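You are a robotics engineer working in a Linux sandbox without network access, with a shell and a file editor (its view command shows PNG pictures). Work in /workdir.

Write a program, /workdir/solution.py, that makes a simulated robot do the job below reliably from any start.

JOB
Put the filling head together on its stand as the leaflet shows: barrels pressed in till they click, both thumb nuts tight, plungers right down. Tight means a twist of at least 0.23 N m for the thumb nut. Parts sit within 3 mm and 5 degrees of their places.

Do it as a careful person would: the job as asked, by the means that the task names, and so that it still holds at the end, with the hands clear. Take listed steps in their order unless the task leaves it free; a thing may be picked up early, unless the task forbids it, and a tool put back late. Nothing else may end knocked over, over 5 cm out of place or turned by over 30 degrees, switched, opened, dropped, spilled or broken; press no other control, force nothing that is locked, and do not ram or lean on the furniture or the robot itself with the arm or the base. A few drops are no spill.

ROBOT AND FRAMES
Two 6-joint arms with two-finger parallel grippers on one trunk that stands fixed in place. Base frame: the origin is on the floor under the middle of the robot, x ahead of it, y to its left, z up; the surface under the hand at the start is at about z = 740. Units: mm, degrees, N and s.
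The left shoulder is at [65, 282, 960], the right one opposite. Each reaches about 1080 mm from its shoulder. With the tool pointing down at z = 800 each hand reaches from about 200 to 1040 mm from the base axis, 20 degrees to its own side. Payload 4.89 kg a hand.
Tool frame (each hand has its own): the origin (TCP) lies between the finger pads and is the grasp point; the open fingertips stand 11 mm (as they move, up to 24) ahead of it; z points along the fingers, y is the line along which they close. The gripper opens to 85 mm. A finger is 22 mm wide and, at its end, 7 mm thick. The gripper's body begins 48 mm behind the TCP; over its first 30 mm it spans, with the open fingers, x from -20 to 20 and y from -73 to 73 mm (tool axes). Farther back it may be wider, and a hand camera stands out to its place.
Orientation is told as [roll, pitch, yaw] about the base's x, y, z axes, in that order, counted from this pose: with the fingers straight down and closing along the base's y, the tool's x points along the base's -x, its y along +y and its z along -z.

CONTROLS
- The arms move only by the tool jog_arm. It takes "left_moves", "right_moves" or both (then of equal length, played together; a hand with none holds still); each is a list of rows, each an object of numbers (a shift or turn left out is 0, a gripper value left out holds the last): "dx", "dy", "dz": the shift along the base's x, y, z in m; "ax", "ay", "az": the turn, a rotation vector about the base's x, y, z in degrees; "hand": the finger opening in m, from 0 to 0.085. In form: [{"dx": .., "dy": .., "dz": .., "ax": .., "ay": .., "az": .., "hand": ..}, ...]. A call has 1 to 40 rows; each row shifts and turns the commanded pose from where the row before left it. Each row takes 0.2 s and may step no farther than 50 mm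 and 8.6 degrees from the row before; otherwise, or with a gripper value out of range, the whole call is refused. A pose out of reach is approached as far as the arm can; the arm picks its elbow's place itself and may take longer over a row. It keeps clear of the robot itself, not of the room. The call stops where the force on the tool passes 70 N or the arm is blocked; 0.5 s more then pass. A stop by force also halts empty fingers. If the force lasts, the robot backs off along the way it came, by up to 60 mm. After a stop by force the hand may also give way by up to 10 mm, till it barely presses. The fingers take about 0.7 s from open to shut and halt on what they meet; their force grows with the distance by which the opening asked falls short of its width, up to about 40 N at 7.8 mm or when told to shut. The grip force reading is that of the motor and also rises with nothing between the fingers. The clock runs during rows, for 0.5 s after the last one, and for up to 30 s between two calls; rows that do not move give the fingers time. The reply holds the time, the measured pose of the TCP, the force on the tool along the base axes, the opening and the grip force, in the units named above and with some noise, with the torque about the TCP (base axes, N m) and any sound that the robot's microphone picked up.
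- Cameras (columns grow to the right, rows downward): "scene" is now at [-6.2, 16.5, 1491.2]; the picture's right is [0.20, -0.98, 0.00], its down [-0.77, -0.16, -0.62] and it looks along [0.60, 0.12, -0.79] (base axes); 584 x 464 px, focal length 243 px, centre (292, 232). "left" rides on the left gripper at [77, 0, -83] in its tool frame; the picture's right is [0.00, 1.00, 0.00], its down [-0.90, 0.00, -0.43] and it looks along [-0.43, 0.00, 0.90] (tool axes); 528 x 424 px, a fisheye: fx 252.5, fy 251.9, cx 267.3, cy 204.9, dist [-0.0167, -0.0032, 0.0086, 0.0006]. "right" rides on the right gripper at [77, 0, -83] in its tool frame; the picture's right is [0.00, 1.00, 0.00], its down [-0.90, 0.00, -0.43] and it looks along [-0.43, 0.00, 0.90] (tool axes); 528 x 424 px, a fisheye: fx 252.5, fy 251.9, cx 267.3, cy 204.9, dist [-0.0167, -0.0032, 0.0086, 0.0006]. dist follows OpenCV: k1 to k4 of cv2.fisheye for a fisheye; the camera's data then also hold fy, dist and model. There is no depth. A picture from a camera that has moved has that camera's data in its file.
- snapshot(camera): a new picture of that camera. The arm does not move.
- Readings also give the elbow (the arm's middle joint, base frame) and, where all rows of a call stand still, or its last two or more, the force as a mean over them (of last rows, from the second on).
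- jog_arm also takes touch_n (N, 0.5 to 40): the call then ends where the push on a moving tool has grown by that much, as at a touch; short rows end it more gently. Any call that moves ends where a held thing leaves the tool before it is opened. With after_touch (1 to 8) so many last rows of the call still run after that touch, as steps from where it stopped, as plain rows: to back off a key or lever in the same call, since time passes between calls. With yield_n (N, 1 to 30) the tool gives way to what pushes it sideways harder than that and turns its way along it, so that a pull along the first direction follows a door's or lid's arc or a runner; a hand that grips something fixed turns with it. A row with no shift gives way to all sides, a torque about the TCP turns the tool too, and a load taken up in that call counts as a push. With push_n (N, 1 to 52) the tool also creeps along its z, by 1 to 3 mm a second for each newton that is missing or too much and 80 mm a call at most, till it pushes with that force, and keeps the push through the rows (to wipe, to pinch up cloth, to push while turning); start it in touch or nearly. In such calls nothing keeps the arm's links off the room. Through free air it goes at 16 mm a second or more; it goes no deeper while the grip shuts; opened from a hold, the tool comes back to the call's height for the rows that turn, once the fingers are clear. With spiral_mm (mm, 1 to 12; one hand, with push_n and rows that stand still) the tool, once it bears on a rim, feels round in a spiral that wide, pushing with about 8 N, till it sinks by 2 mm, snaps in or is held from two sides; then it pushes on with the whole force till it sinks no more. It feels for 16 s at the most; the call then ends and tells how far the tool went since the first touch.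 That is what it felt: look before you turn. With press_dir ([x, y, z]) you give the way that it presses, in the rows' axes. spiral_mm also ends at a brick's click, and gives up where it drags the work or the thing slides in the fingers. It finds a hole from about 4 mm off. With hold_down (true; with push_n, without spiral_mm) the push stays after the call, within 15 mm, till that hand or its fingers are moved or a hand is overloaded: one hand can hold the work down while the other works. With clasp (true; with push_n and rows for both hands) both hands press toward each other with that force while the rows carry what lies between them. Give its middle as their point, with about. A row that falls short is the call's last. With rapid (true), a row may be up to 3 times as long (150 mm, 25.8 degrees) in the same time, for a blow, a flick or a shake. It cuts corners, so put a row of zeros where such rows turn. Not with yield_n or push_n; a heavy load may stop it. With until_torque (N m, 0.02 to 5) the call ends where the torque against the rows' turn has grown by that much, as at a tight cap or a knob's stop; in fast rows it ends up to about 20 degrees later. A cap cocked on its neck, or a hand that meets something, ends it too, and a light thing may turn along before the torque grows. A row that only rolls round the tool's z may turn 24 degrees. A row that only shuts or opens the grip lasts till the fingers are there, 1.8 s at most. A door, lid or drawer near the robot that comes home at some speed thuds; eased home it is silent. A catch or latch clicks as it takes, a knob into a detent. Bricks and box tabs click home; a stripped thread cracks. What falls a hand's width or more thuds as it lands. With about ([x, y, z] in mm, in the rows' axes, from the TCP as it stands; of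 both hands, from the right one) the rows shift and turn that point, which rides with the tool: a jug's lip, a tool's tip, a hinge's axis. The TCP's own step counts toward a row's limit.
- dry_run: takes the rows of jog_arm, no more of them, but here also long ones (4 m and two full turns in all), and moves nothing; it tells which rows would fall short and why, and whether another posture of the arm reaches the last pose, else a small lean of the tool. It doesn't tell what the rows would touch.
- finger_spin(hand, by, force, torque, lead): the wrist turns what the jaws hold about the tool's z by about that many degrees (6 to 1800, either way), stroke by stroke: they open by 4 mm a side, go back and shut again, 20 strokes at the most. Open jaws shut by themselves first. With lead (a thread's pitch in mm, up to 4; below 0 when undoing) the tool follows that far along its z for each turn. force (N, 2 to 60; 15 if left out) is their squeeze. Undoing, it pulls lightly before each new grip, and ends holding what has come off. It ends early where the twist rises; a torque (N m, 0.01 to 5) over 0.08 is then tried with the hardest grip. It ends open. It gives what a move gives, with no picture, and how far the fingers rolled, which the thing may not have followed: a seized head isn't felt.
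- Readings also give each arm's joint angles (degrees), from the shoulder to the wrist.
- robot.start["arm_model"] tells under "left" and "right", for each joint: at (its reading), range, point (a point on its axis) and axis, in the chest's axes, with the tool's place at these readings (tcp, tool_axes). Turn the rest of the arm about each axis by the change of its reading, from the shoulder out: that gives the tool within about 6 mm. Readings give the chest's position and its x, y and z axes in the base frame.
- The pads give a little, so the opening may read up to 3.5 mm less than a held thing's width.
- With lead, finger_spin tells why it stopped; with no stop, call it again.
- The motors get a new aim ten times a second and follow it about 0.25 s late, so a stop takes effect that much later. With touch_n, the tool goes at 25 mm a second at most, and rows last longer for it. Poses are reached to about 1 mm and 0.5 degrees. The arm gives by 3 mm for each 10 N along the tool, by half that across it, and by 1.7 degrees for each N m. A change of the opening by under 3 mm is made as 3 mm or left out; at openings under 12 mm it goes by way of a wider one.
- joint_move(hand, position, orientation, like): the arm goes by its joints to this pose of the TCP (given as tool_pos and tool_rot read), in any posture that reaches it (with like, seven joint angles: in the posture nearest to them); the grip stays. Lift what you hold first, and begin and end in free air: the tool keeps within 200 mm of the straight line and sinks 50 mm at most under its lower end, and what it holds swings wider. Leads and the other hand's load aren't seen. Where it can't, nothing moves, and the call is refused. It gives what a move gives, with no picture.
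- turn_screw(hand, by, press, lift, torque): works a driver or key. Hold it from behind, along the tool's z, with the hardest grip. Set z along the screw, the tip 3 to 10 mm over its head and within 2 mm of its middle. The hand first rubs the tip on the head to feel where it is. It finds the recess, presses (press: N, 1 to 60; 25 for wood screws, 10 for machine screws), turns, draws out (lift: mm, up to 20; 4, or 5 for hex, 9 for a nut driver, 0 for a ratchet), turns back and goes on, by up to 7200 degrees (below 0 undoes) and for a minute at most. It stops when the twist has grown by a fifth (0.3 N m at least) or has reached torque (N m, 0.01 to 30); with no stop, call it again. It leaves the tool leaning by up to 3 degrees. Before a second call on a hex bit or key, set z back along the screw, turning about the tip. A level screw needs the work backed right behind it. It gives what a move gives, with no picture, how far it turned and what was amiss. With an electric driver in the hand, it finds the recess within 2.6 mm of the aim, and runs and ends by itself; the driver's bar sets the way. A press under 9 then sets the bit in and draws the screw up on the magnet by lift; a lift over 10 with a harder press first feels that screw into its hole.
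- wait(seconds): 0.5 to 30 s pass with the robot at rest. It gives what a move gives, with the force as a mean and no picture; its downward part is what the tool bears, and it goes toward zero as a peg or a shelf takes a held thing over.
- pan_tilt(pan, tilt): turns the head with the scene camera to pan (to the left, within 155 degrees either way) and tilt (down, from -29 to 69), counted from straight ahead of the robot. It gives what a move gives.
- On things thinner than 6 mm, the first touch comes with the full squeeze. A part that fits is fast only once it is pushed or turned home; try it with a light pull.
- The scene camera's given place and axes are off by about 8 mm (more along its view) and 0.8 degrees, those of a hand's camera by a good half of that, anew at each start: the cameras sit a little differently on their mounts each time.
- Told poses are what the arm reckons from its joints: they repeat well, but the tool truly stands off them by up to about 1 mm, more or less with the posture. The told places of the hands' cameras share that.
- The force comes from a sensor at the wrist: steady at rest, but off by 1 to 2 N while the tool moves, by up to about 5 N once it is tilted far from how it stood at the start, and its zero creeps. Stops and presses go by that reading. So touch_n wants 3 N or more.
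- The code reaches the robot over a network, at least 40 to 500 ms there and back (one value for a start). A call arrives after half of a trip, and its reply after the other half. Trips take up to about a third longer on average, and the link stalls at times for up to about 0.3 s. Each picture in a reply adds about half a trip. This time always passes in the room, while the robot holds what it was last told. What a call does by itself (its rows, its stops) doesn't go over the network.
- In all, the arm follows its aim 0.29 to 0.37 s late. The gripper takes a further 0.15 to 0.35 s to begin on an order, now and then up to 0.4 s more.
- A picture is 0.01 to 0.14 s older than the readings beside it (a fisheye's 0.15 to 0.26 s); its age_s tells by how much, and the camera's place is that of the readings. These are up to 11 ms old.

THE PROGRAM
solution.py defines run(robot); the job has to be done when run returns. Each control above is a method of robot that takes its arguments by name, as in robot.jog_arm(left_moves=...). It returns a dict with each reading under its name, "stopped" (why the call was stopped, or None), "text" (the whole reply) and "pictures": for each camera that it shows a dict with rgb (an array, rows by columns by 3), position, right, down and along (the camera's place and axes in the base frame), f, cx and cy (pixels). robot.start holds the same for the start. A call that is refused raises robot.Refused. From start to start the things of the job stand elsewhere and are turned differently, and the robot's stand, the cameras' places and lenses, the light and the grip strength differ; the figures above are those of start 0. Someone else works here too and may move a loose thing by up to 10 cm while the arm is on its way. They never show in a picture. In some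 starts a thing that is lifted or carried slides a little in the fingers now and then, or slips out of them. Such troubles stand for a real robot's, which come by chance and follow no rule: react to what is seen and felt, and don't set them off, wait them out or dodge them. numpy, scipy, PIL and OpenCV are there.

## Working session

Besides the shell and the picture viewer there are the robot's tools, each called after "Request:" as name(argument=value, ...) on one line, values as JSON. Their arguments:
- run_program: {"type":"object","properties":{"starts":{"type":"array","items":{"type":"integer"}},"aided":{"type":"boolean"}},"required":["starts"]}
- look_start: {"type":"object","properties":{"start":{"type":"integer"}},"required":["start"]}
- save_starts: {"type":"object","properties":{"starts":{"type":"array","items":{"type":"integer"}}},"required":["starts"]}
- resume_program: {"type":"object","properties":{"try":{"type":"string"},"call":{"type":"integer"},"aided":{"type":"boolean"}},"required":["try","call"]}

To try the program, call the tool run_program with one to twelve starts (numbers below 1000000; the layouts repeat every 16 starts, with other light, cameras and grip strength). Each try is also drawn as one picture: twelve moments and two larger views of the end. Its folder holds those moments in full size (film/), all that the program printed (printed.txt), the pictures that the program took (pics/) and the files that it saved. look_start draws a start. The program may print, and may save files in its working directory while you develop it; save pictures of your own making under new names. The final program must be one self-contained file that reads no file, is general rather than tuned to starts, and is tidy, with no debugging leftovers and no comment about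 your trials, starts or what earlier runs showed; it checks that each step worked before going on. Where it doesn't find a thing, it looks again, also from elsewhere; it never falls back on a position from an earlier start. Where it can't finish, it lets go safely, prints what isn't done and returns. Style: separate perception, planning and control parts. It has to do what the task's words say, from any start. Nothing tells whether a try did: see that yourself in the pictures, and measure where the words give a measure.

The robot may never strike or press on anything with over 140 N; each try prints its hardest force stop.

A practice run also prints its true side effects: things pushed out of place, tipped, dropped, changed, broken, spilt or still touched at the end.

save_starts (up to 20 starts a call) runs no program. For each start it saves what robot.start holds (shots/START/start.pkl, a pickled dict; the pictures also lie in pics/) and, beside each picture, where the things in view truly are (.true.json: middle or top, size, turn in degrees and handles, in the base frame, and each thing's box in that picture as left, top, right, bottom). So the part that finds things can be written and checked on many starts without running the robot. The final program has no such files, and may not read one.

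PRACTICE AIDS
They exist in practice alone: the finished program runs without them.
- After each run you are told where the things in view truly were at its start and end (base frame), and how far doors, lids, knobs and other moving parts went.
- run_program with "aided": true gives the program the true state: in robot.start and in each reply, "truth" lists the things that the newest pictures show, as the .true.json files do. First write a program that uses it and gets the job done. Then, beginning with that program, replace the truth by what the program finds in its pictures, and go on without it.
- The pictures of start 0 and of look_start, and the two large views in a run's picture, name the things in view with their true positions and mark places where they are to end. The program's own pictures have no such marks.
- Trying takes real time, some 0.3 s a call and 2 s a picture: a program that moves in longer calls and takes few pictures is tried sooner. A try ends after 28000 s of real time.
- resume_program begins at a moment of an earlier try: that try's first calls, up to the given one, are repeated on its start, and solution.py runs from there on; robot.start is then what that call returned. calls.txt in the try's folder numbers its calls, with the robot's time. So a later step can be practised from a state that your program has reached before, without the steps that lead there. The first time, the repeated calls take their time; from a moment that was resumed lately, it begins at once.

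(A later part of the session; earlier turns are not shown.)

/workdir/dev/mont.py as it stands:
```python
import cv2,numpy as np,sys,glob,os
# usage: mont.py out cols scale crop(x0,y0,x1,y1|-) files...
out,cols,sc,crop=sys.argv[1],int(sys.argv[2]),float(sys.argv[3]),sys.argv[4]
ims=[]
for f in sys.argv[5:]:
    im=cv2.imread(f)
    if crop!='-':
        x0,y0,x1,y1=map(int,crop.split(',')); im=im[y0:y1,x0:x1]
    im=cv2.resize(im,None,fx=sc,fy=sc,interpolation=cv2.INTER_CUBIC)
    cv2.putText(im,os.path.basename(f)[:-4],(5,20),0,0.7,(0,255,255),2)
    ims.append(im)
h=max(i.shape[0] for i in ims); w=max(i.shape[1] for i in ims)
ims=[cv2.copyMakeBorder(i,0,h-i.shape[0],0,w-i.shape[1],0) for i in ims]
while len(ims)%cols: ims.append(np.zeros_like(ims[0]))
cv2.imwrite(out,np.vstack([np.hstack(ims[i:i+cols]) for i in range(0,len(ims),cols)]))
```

View /workdir/tmp/a.png

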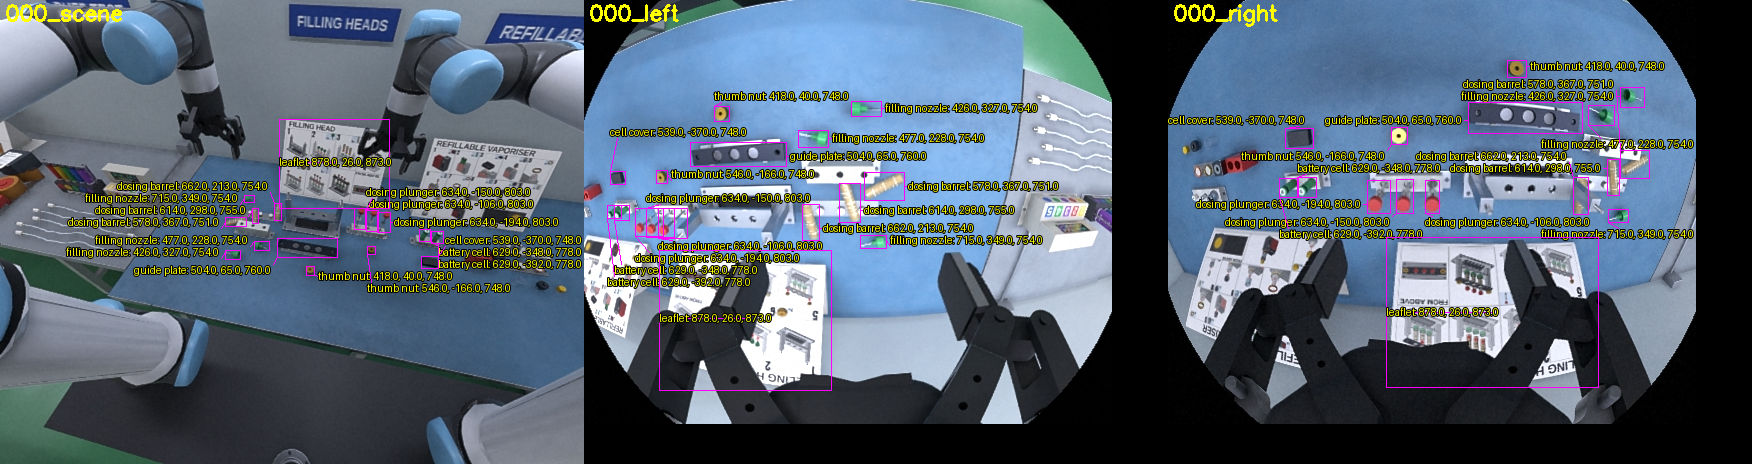

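```bash
cd /workdir && python3 dev/mont.py tmp/a.png 3 1.25 - runs/003_start0/pics/{004,006,009,013,015,018}_left.png; grep -v "^ " runs/003_start0/printed.txt | cut -c1-200 | head -40
```

```text
right go [ 500 -450 1100] None -> [499.3, -450.1, 1100.2] [0.2, -0.1, 0.0] F [-0.1, 0.3, -0.1] w 85.3 None t 2.6 pics [] 2.9s
left go [600 367 830] [0, 0, 0] -> [600.2, 366.6, 829.5] [0.0, 0.0, 0.0] F [-0.5, -0.3, 0.4] w 85.3 None t 5.4 pics [] 2.9s
snap 2.7s
left go [578 367 810] [0, 0, -60] -> [578.4, 367.2, 809.6] [-0.1, -0.1, -60.1] F [0.1, 0.2, 0.2] w 85.3 None t 8.9 pics [] 2.6s
snap 2.0s
left go [570 390 800] [0, -35, -65] -> [569.8, 389.9, 800.3] [0.2, -35.0, -64.9] F [0.2, 0.2, -0.8] w 85.3 None t 11.8 pics [] 3.0s
snap 2.7s
left go [570 390 900] [0, 0, 0] -> [569.9, 390.3, 899.9] [0.1, 0.0, 0.2] F [-0.2, 0.2, 0.4] w 85.3 None t 15.5 pics [] 3.6s
left go [450 327 800] [0, 0, 0] -> [450.2, 327.1, 799.6] [0.1, 0.0, 0.1] F [-0.3, 0.0, 0.0] w 85.3 None t 17.6 pics [] 2.2s
snap 2.4s
left go [426 330 790] [0, -30, 90] -> [426.0, 329.7, 790.0] [-0.1, -29.9, 89.9] F [-0.7, -0.2, 0.3] w 85.3 None t 21.9 pics [] 4.5s
snap 2.9s
left go [430 327 800] [0, 0, -90] -> [430.9, 326.8, 799.1] [-0.1, -0.3, -90.1] F [-0.1, 0.2, -0.1] w 85.3 None t 28.3 pics [] 7.0s
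snap 2.7s
left go [500 250 900] [0, 0, 0] -> [500.3, 250.1, 899.2] [0.2, 0.0, -0.2] F [0.2, 0.4, -0.3] w 85.3 None t 32.4 pics [] 4.7s
left go [600 280 850] [0, 0, 0] -> [600.5, 280.3, 848.5] [0.1, 0.0, -0.3] F [-0.6, 0.0, -0.2] w 85.3 None t 34.3 pics [] 2.1s
snap 2.5s
left go [680 280 850] [0, 0, 0] -> [680.5, 280.3, 848.7] [0.1, 0.0, -0.3] F [-0.1, 0.2, -0.1] w 85.3 None t 36.5 pics [] 1.7s
snap 2.1s
left go [540 280 850] [0, -45, 0] -> [539.9, 280.8, 848.7] [-0.1, -45.0, 0.1] F [0.1, 0.7, -0.9] w 85.3 None t 39.6 pics [] 3.0s
snap 2.8s
left go [500 250 950] [0, -45, 0] -> [499.6, 250.5, 948.6] [-0.1, -45.0, 0.1] F [-0.4, 0.8, -1.1] w 85.3 None t 41.9 pics [] 2.9s
left go [540  65 880] [0, -55, 0] -> [540.2, 64.9, 878.0] [0.1, -54.8, 0.1] F [0.0, 1.0, -1.1] w 85.3 None t 44.2 pics [] 3.7s
snap 2.4s
left go [440  65 830] [0, -50, 0] -> [440.5, 65.7, 828.6] [0.1, -50.0, 0.0] F [0.1, 0.7, -0.6] w 85.3 None t 46.7 pics [] 3.1s
snap 2.1s
left go [540  65 850] [0, 0, 0] -> [540.7, 65.7, 849.0] [0.0, -0.2, -0.2] F [0.1, -0.1, -0.2] w 85.3 None t 50.0 pics [] 3.4s
snap 2.2s
left go [440  40 800] [0, 0, 0] -> [440.3, 40.3, 799.0] [0.0, -0.2, -0.1] F [0.0, 0.0, -0.2] w 85.3 None t 52.5 pics [] 2.3s
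snap 2.1s
left go [540  65 950] [0, 0, 0] -> [541.0, 65.5, 948.8] [-0.1, 0.0, -0.1] F [-0.5, -0.1, -0.3] w 85.3 None t 55.2 pics [] 2.3s
left go [660  65 950] [0, 0, 0] -> [660.9, 65.3, 948.7] [0.0, 0.0, -0.1] F [-0.4, 0.2, 0.0] w 85.3 None t 57.1 pics [] 2.3s
snap 2.1s
left go [634  65 950] [0, 0, 90] -> [634.4, 65.0, 948.8] [-0.1, -0.1, 89.8] F [-0.1, 0.4, -0.3] w 85.3 None t 61.5 pics [] 4.3s
snap 2.7s
left go [634  65 950] [0, 0, -90] -> [634.1, 64.7, 948.8] [0.0, 0.0, -90.0] F [-0.1, 0.0, -0.3] w 85.3 None t 67.9 pics [] 6.5s
snap 2.6s
left go [634 220 900] [0, -40, -90] -> [634.5, 220.5, 899.2] [0.1, -40.1, -90.2] F [0.2, 0.1, -0.2] w 85.3 None t 70.8 pics [] 3.0s
snap 2.3s
left go [ 600  250 1000] [0, 0, 0] -> [600.4, 250.6, 999.0] [0.1, 0.1, -0.3] F [-0.3, -0.1, -0.7] w 85.3 None t 75.1 pics [] 3.8s
```

View /workdir/tmp/a.png

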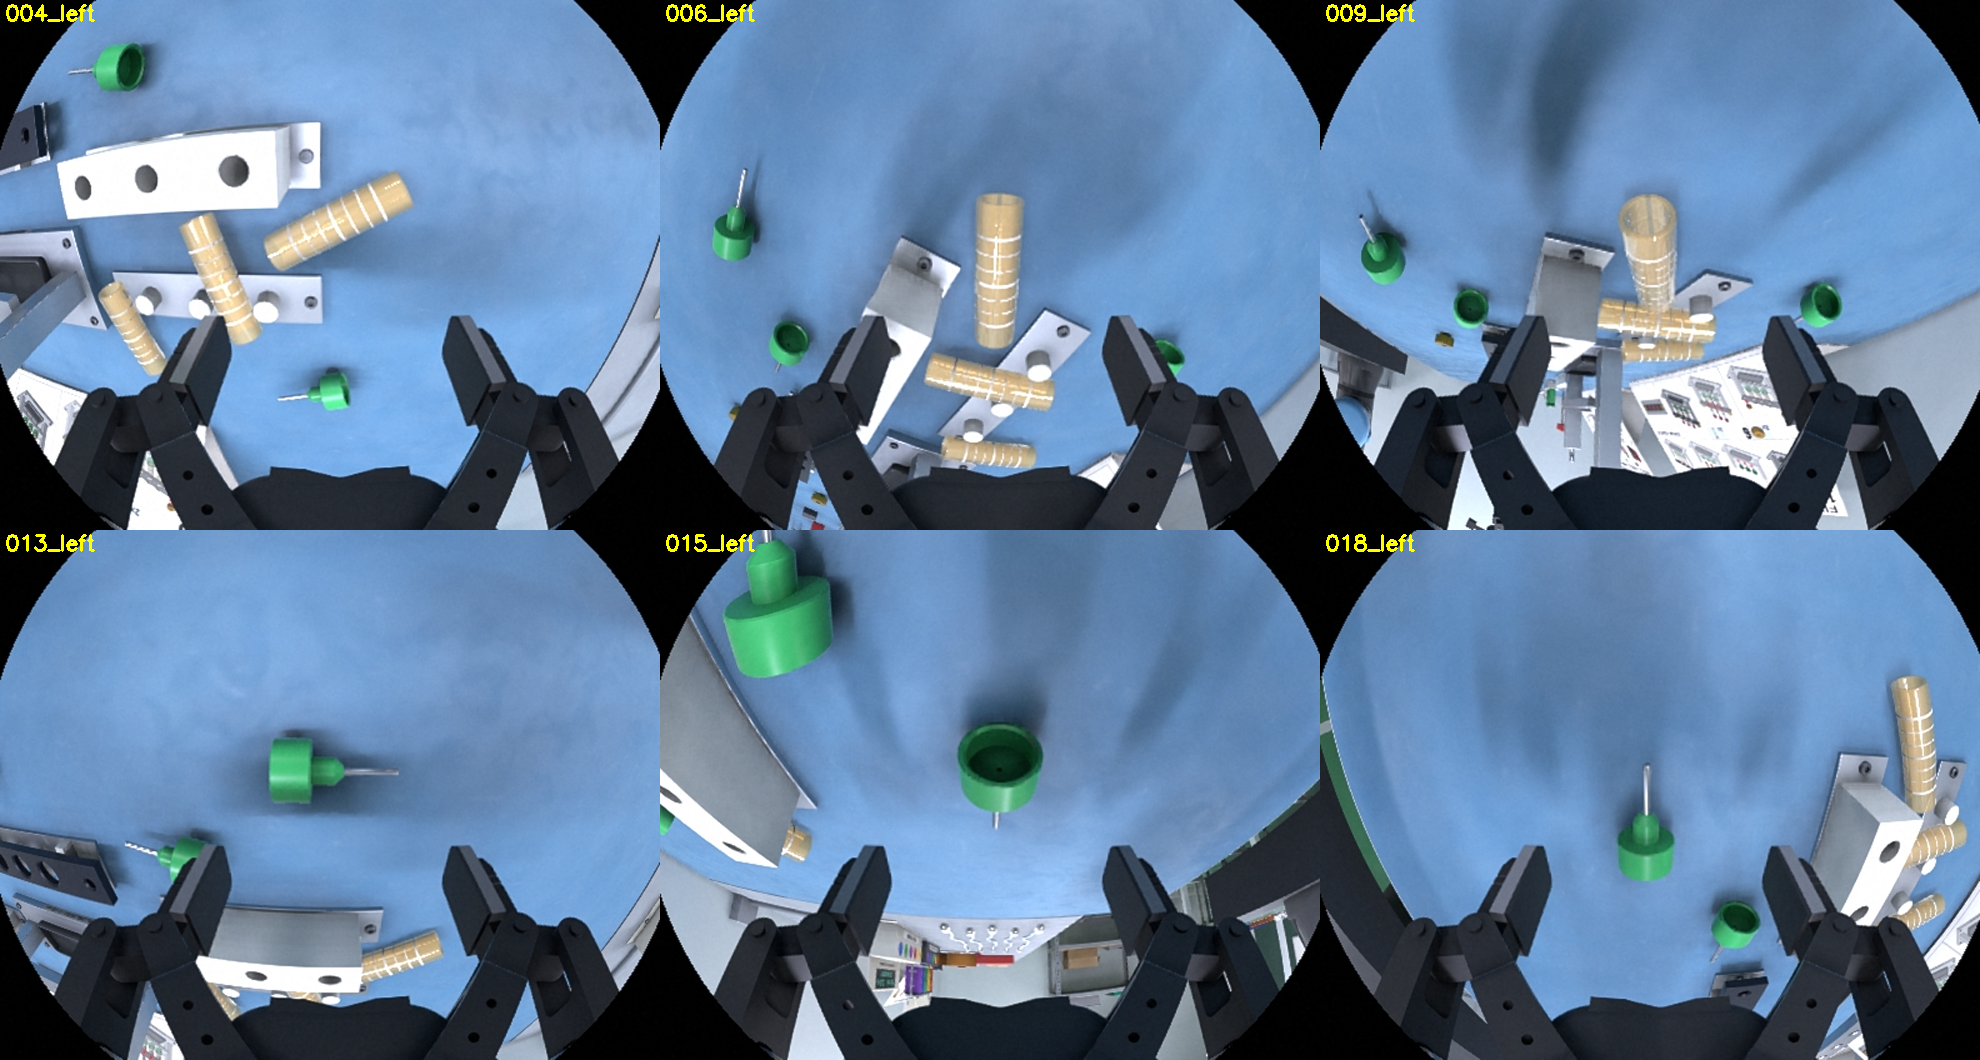

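```bash
cd /workdir && python3 dev/mont.py tmp/a.png 4 0.95 - shots/{0,1,2,3,4,5,6,7,8,9,10,11,12,13,14,15}/pics/000_left.png; python3 dev/mont.py tmp/b.png 4 0.85 - shots/{0,1,2,3,4,5,6,7,8,9,10,11,12,13,14,15}/pics/000_scene.png; python3 -c "
import pickle
for i in range(16):
    s=pickle.load(open(f'shots/{i}/start.pkl','rb'))
    print(i,s['left_tool_pos'],s['left_tool_rot'],s['right_tool_pos'],s['right_tool_rot'],s['chest position'],s['head pan, tilt'])
print(s.keys()); print({k:v for k,v in s['pictures']['left'].items() if k!='rgb'}); print({k:v for k,v in s['pictures']['scene'].items() if k!='rgb'})
"
```

```text
0 [472.4, 301.6, 1141.7] [0.0, 0.0, 0.0] [550.4, -108.3, 1104.8] [0.0, -0.1, 0.0] [-0.0, 0.1, 960.0] [11.7, 52.0]
1 [513.0, 226.8, 1093.8] [0.0, -0.1, 0.0] [596.6, -196.3, 1097.5] [0.0, 0.0, -0.1] [-0.1, 0.1, 959.8] [2.1, 52.0]
2 [515.9, 217.6, 1118.3] [0.0, 0.1, 0.0] [521.1, -207.8, 1092.0] [0.1, -0.1, -0.1] [-0.1, 0.1, 959.9] [1.9, 49.2]
3 [536.7, 282.5, 1114.2] [0.0, 0.0, -0.1] [546.7, -124.0, 1077.1] [0.0, 0.0, 0.0] [-0.1, -0.0, 960.0] [-1.5, 51.6]
4 [525.2, 196.3, 1139.0] [0.0, 0.1, 0.0] [524.5, -197.3, 1117.5] [0.1, -0.1, 0.0] [-0.1, 0.1, 960.2] [0.2, 50.2]
5 [526.9, 190.8, 1136.3] [0.0, 0.0, 0.1] [585.5, -305.1, 1137.3] [0.0, 0.0, 0.1] [0.1, 0.2, 960.0] [1.0, 49.9]
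6 [504.5, 244.1, 1154.0] [0.0, 0.0, 0.0] [533.4, -172.5, 1062.1] [0.0, 0.0, 0.0] [-0.0, -0.1, 960.0] [11.1, 51.2]
7 [534.4, 169.0, 1151.7] [-0.1, 0.0, 0.0] [517.6, -215.0, 1126.0] [0.1, 0.0, 0.0] [0.0, -0.1, 960.1] [-4.4, 50.1]
8 [682.5, 275.0, 1064.7] [0.0, 0.0, 0.0] [497.6, -258.2, 1086.0] [0.0, 0.0, 0.0] [0.0, -0.2, 960.0] [0.1, 53.7]
9 [536.5, 162.4, 1114.9] [0.0, 0.0, 0.0] [632.3, -276.1, 1118.3] [0.0, 0.0, 0.0] [-0.1, 0.0, 960.3] [-2.7, 49.0]
10 [604.3, 362.2, 1141.7] [-0.1, -0.1, 0.1] [534.3, -170.2, 1146.4] [0.0, 0.0, 0.0] [0.0, -0.1, 959.9] [5.8, 47.5]
11 [570.2, 322.7, 1144.6] [0.0, 0.0, 0.0] [561.2, -245.1, 1060.5] [0.0, 0.0, -0.1] [-0.0, 0.1, 959.9] [0.8, 49.5]
12 [533.5, 349.4, 1076.0] [0.1, 0.0, -0.1] [544.8, -131.0, 1116.3] [0.0, -0.1, 0.0] [-0.1, -0.1, 960.1] [9.3, 50.8]
13 [506.4, 240.6, 1139.7] [0.1, -0.1, 0.0] [485.1, -281.2, 1114.8] [0.1, 0.0, 0.0] [0.1, -0.0, 960.1] [-4.9, 38.9]
14 [621.5, 157.8, 1088.3] [0.0, 0.0, 0.0] [622.1, -394.4, 1069.4] [0.0, 0.0, 0.0] [0.0, -0.0, 960.0] [-4.8, 50.1]
15 [633.3, 319.7, 1053.0] [0.0, 0.0, -0.1] [514.5, -222.7, 1060.2] [0.1, -0.1, 0.0] [0.0, -0.1, 960.1] [4.2, 50.7]
dict_keys(['stopped', 'text', 'clock', 'left_tool_pos', 'left_tool_rot', 'left_ft_force', 'left_torque', 'left_width', 'left_finger_force', 'left_joint angles', 'left_elbow', 'right_tool_pos', 'right_tool_rot', 'right_ft_force', 'right_torque', 'right_width', 'right_finger_force', 'right_joint angles', 'right_elbow', 'chest position', 'chest axes', 'head pan, tilt', 'pictures', 'arm_model'])
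{'position': array([ 557.2,  320.4, 1137.4]), 'right': array([-1.e-04,  1.e+00, -8.e-04]), 'down': array([9.028e-01, 4.000e-04, 4.300e-01]), 'along': array([ 4.300e-01, -6.000e-04, -9.028e-01]), 'f': 252.5, 'cx': 267.3, 'cy': 204.9, 'fy': 251.9, 'dist': array([-0.0167, -0.0032,  0.0086,  0.0006]), 'model': 'fisheye', 'age_s': 0.196}
{'position': array([  -3.3,    6.2, 1493.1]), 'right': array([ 0.0737, -0.9973,  0.    ]), 'down': array([-0.772 , -0.057 , -0.6331]), 'along': array([ 0.6313,  0.0466, -0.7741]), 'f': 272.3, 'cx': 292.0, 'cy': 232.0, 'age_s': 0.015}
```

View /workdir/tmp/a.png

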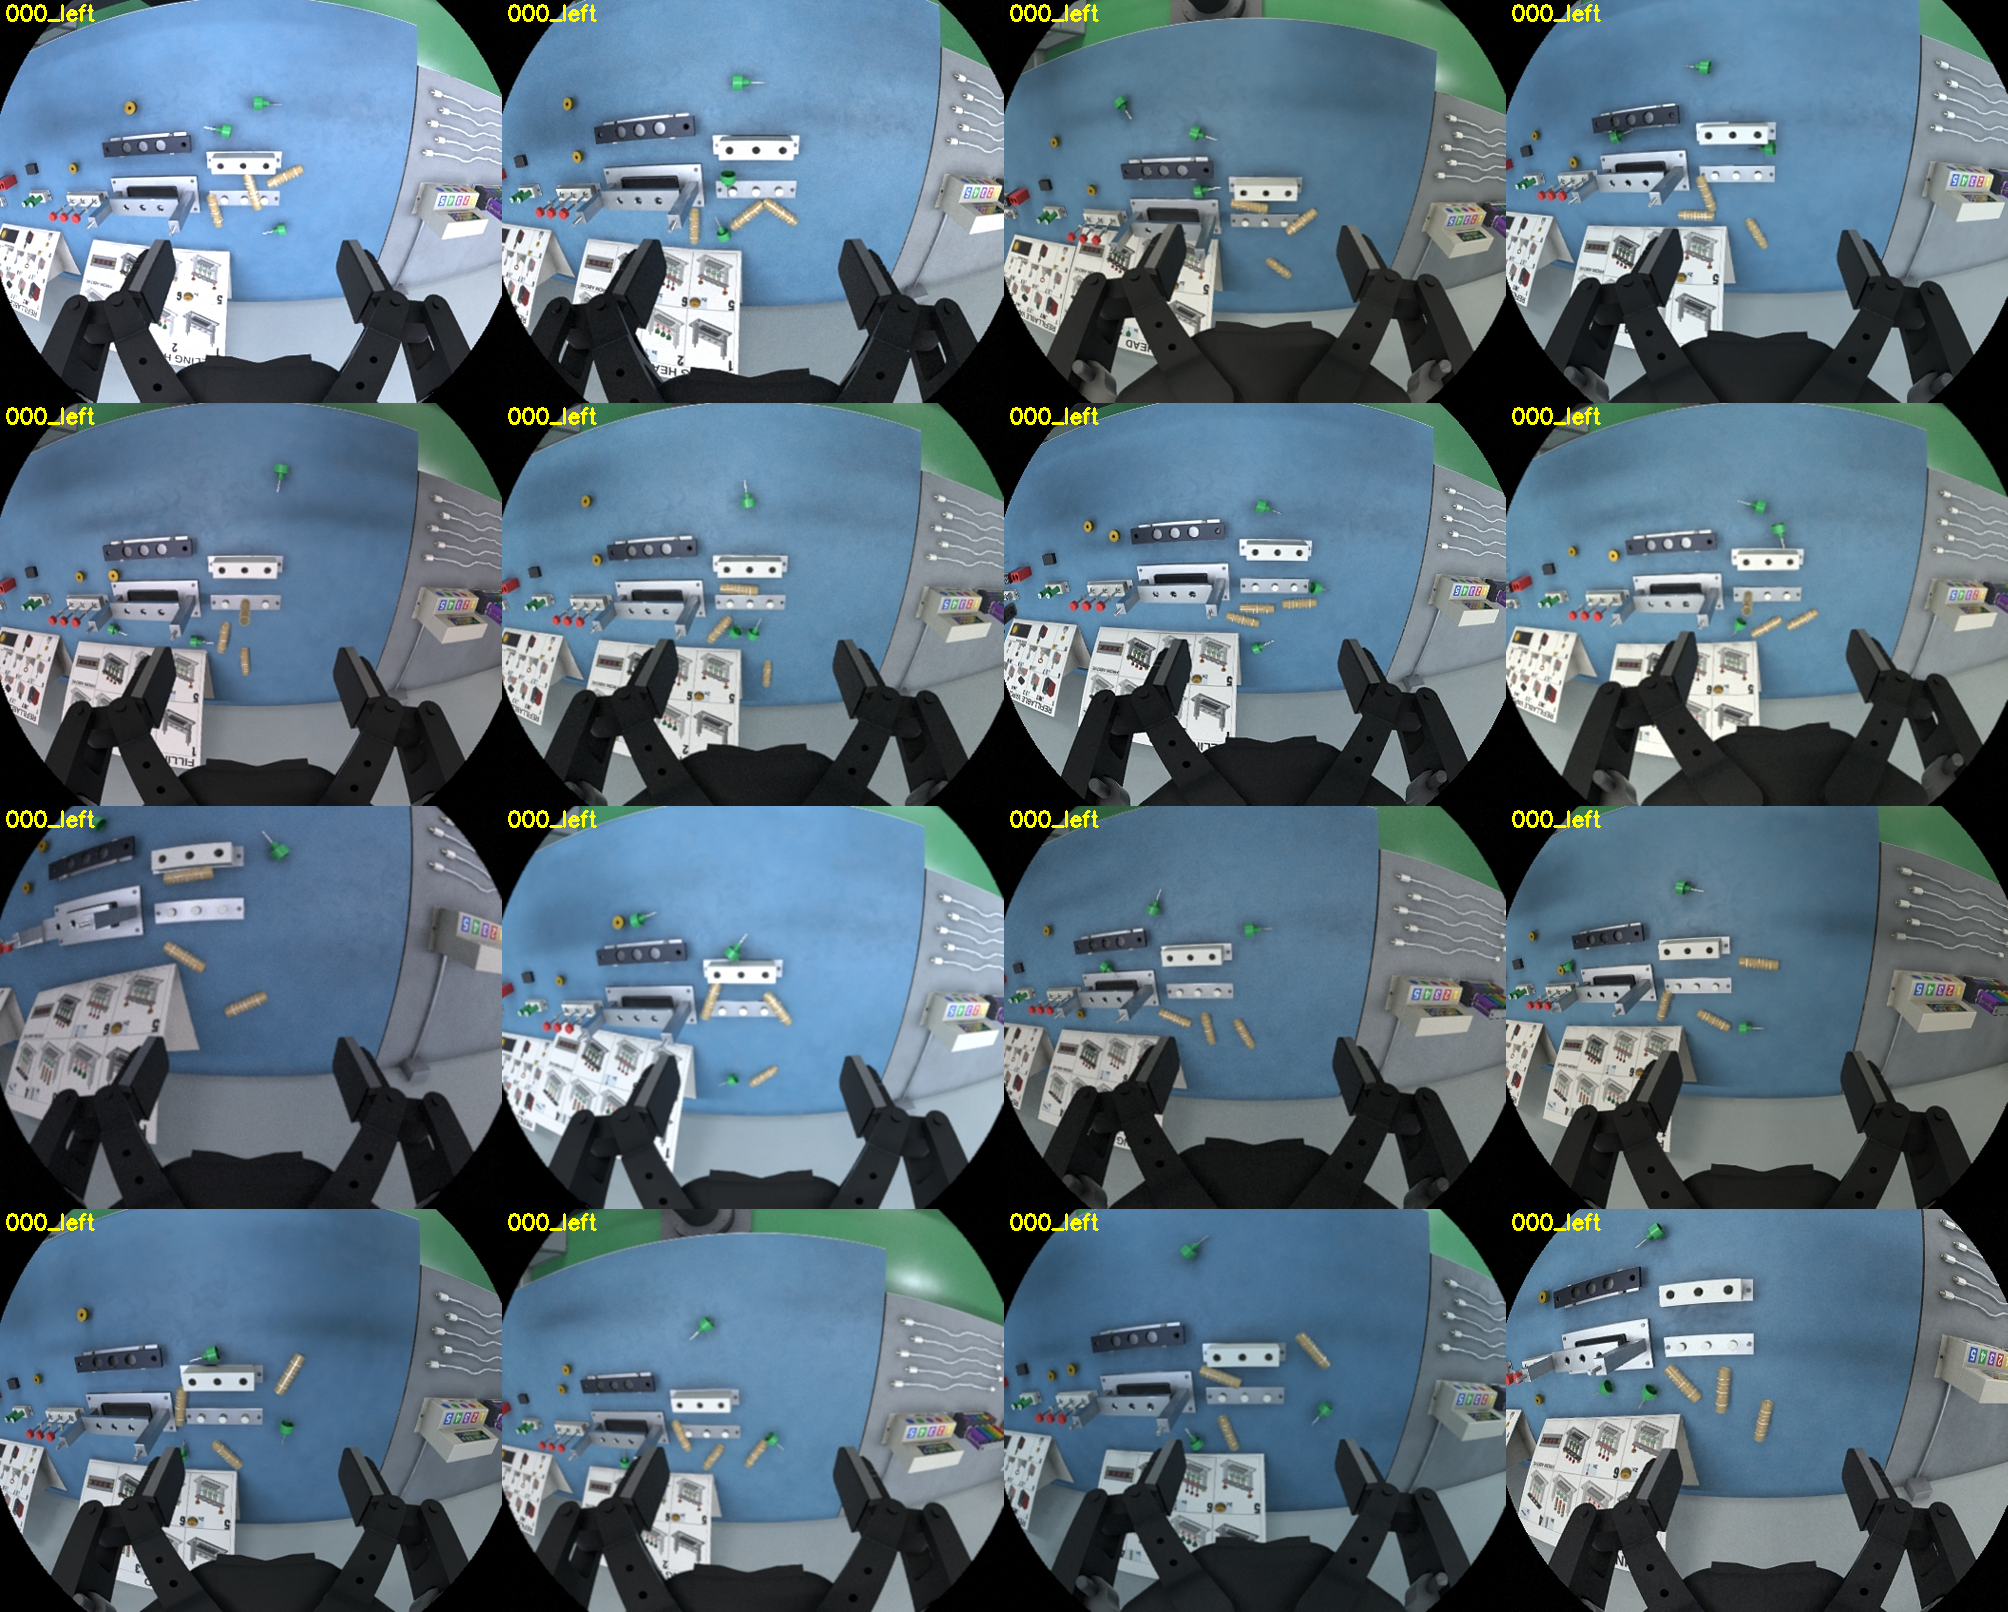

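View /workdir/tmp/b.png

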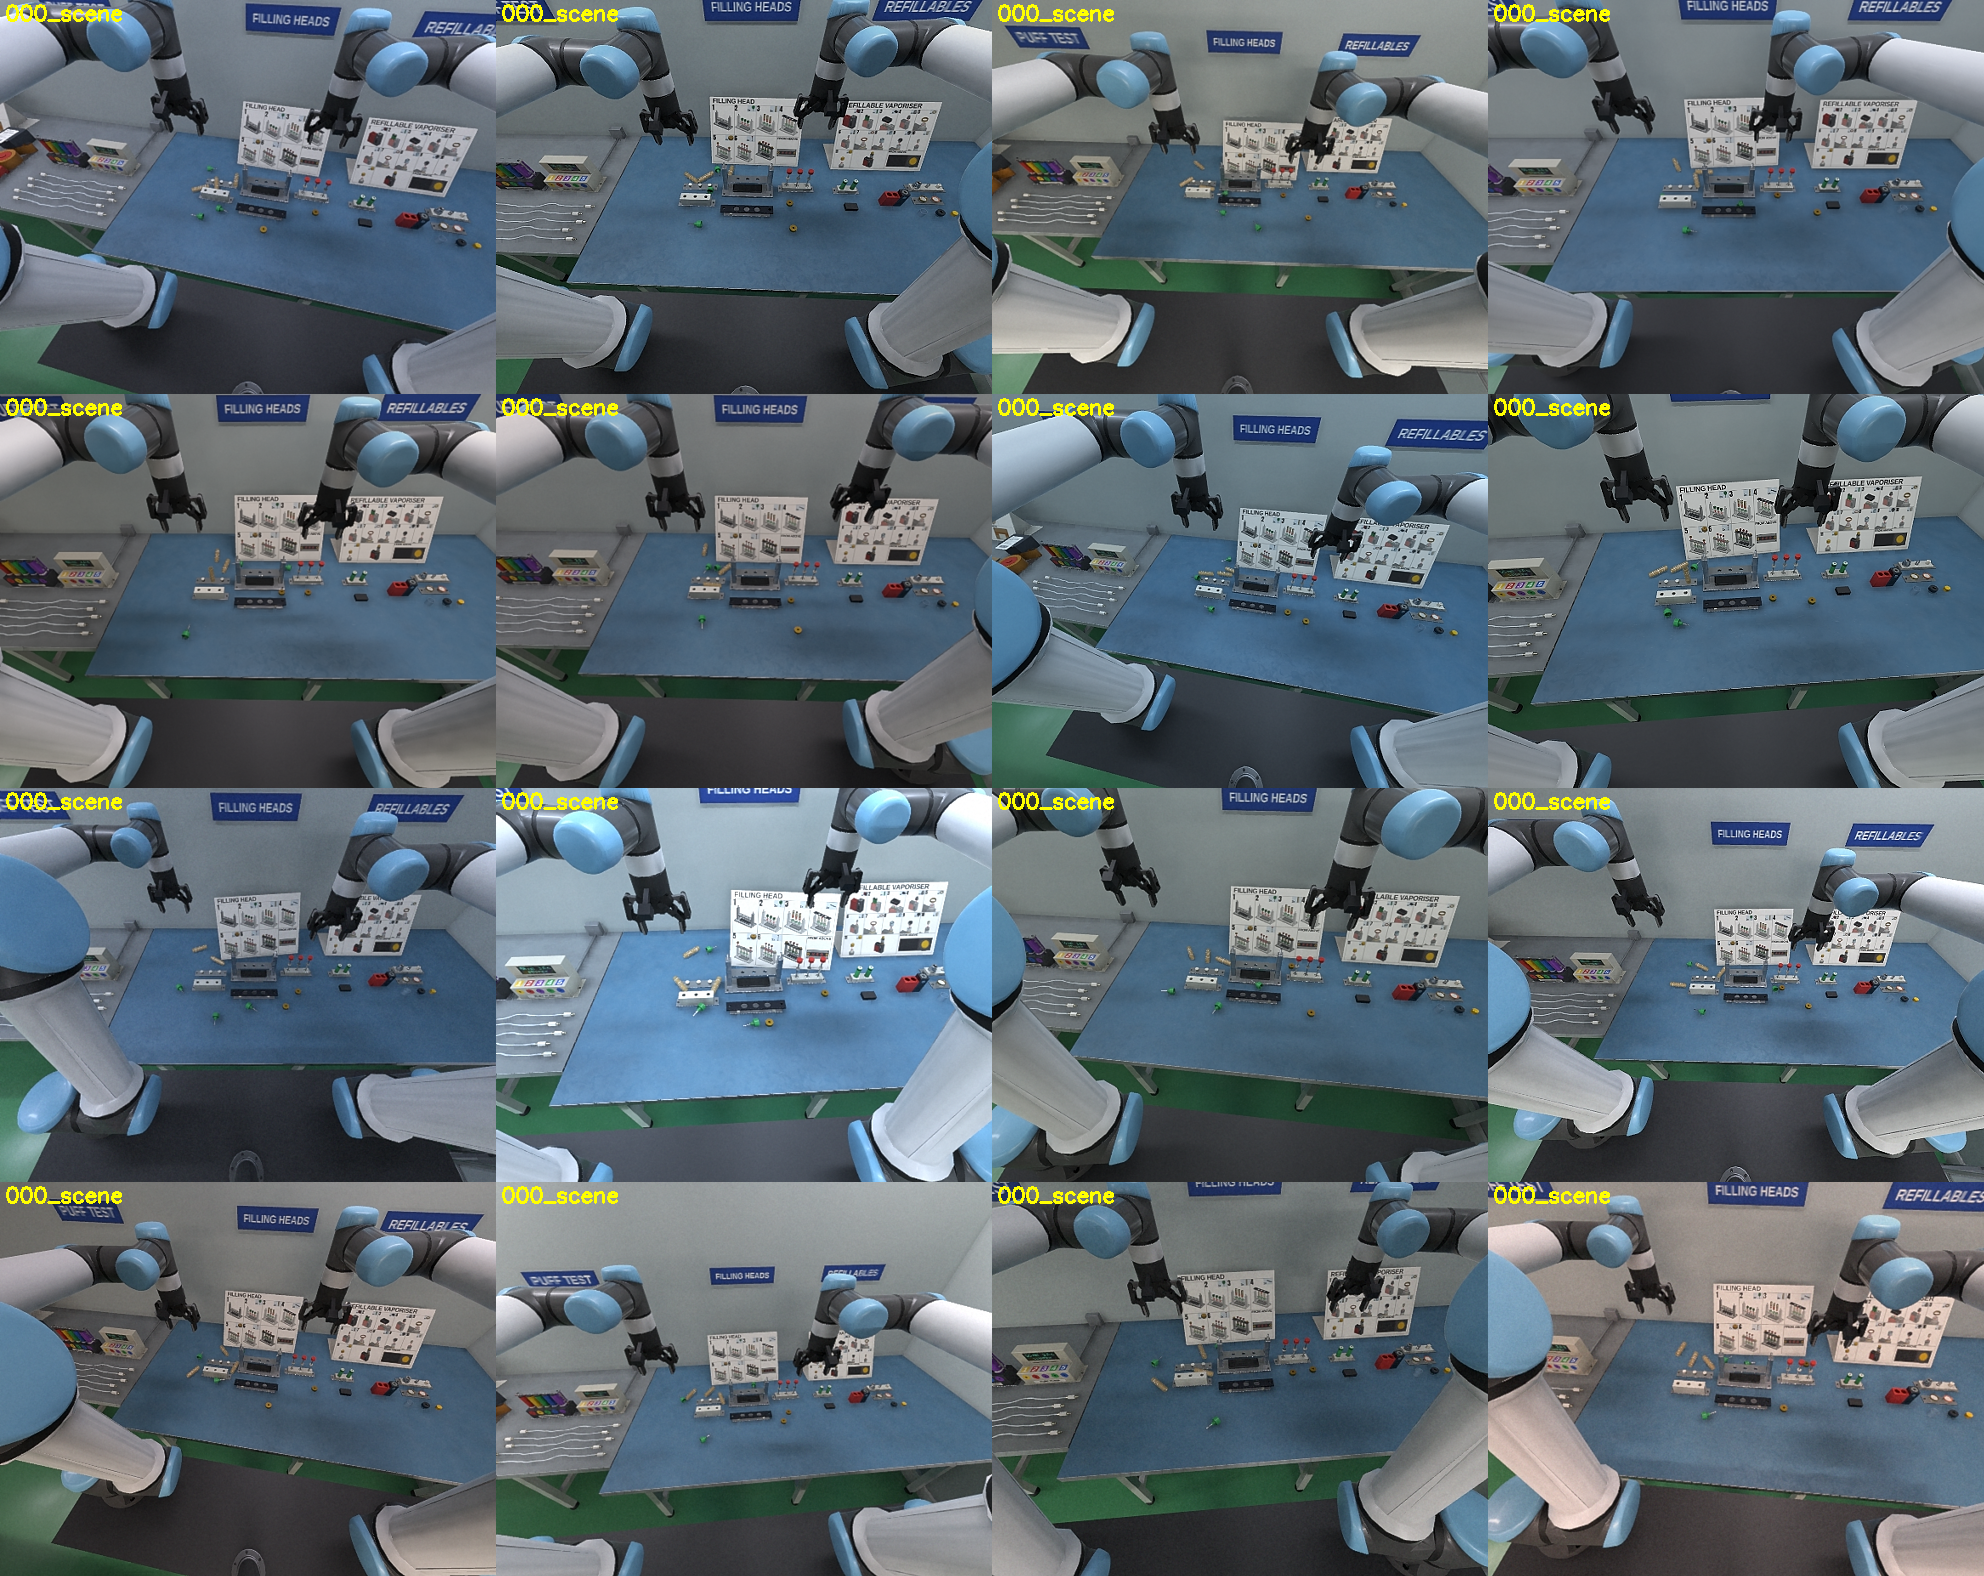

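```bash
cd /workdir && python3 - <<'E'
import pickle,re,numpy as np
src=open('dev/fitgeo.py').read()
G=eval(re.search(r'G=(dict\(.*?trz=16\))',src,re.S).group(1))
x=pickle.load(open('tmp/geo_tool.pkl','rb'))
print({k:round(float(v),1) for k,v in zip(G,x)})
E
python3 dev/mont.py tmp/a.png 3 1.25 - runs/003_start0/pics/{030,033,036,042,062,068}_*.png; python3 - <<'E'
import pickle
d=pickle.load(open('/workdir/runs/005_start0/'+[f for f in __import__('os').listdir('/workdir/runs/005_start0') if f.endswith('.pkl')][0],'rb'))
print(d['rep']['text']); print(type(d['truth'])); print(str(d['truth'])[:600])
E
```

```text
{'x0': 624.2, 'y0': 64.8, 'yaw': -0.0, 'zt': 739.9, 'bx': 44.7, 'by': 111.8, 'bz': 9.5, 'shx': 20.1, 'shz': 72.0, 'shz0': 62.3, 'px': 11.8, 'pyi': 84.3, 'pyo': 103.5, 'pz': 139.7, 'sy': 94.1, 'sr': 3.3, 'sz': 164.2, 'pitch': 41.7, 'hr': 6.7, 'plx': -120.0, 'ply': 0.0, 'plhx': 17.9, 'plhy': 108.0, 'plz': 23.9, 'plz0': 16.1, 'plr': 11.9, 'plsr': 5.8, 'plsy': 93.9, 'rsx': 21.5, 'rsy': 94.7, 'rsz': 3.0, 'nx': -80.1, 'ny': 215.1, 'nhx': 16.0, 'nhy': 61.9, 'nz': 45.7, 'nbx': 17.7, 'nby': 77.8, 'nbz': 3.1, 'npitch': 44.0, 'nr': 6.5, 'gx': 9.9, 'gy': 214.9, 'gbx': 18.0, 'gby': 77.9, 'gbz': 3.9, 'gz': 17.6, 'gr': 7.6, 'qx': 9.7, 'qy': -214.9, 'qhx': 16.3, 'qhy': 61.8, 'qz': 26.2, 'qbx': 17.4, 'qby': 77.7, 'qbz': 3.0, 'qr': 8.6, 'kr': 10.9, 'kz': 119.9, 'kz0': 106.9, 'trx': 24.6, 'try_': 64.0, 'trz': 11.4}
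clock: 86.8
left_tool_pos: [608.0, 104.2, 883.3]
left_tool_rot: [0.5, -55.0, 9.5]
left_ft_force: [-0.3, 0.6, 0.7]
left_torque: [0.04, -0.14, -0.08]
left_width: 22.1
left_finger_force: 39.7
left_joint angles: [29.2, 35.8, 0.0, 119.6, 203.3, 121.3, 24.8]
left_elbow: [274.0, 293.1, 1305.0]
right_tool_pos: [500.9, -399.1, 1101.2]
right_tool_rot: [0.0, -0.2, 0.0]
right_ft_force: [-0.8, -0.5, 0.5]
right_torque: [0.06, -0.12, 0.0]
right_width: 85.3
right_finger_force: 0.0
right_joint angles: [-15.0, -9.6, 0.0, 104.8, 95.4, 89.9, -15.0]
right_elbow: [-6.0, -395.0, 1379.0]
left joints allow a turn about the tool's z of: [200.0, -150.0]
chest position: [-0.0, 0.1, 960.0]
chest axes: [[1.0, 0.0, 0.0], [0.0, 1.0, 0.0], [0.0, 0.0, 1.0]]
head pan, tilt: [11.7, 52.0]
stopped in row 10 (left hand): the force on the tool changed by as much as was asked; the commanded pose now lies on the row's line, as far along as the tool got
<class 'list'>
[{'name': 'filling nozzle', 'centre': [624.0, 107.0, 801.0], 'size': [28.0, 28.0, 54.0], 'yaw': -160.0, 'tilt': 0, 'foot_top_z': [774.0, 828.0]}, {'name': 'dosing plunger', 'centre': [634.0, -106.0, 803.0], 'size': [22.0, 22.0, 114.0], 'yaw': -90.0, 'tilt': 0, 'foot_top_z': [746.0, 860.0]}, {'name': 'filling nozzle', 'centre': [477.0, 228.0, 754.0], 'size': [28.0, 28.0, 54.0], 'yaw': -102.0, 'tilt': 89, 'foot_top_z': [739.0, 768.0]}, {'name': 'dosing plunger', 'centre': [634.0, -150.0, 803.0], 'size': [22.0, 22.0, 114.0], 'yaw': -90.0, 'tilt': 0, 'foot_top_z': [746.0, 860.0]}, {'name': 'fillin
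```

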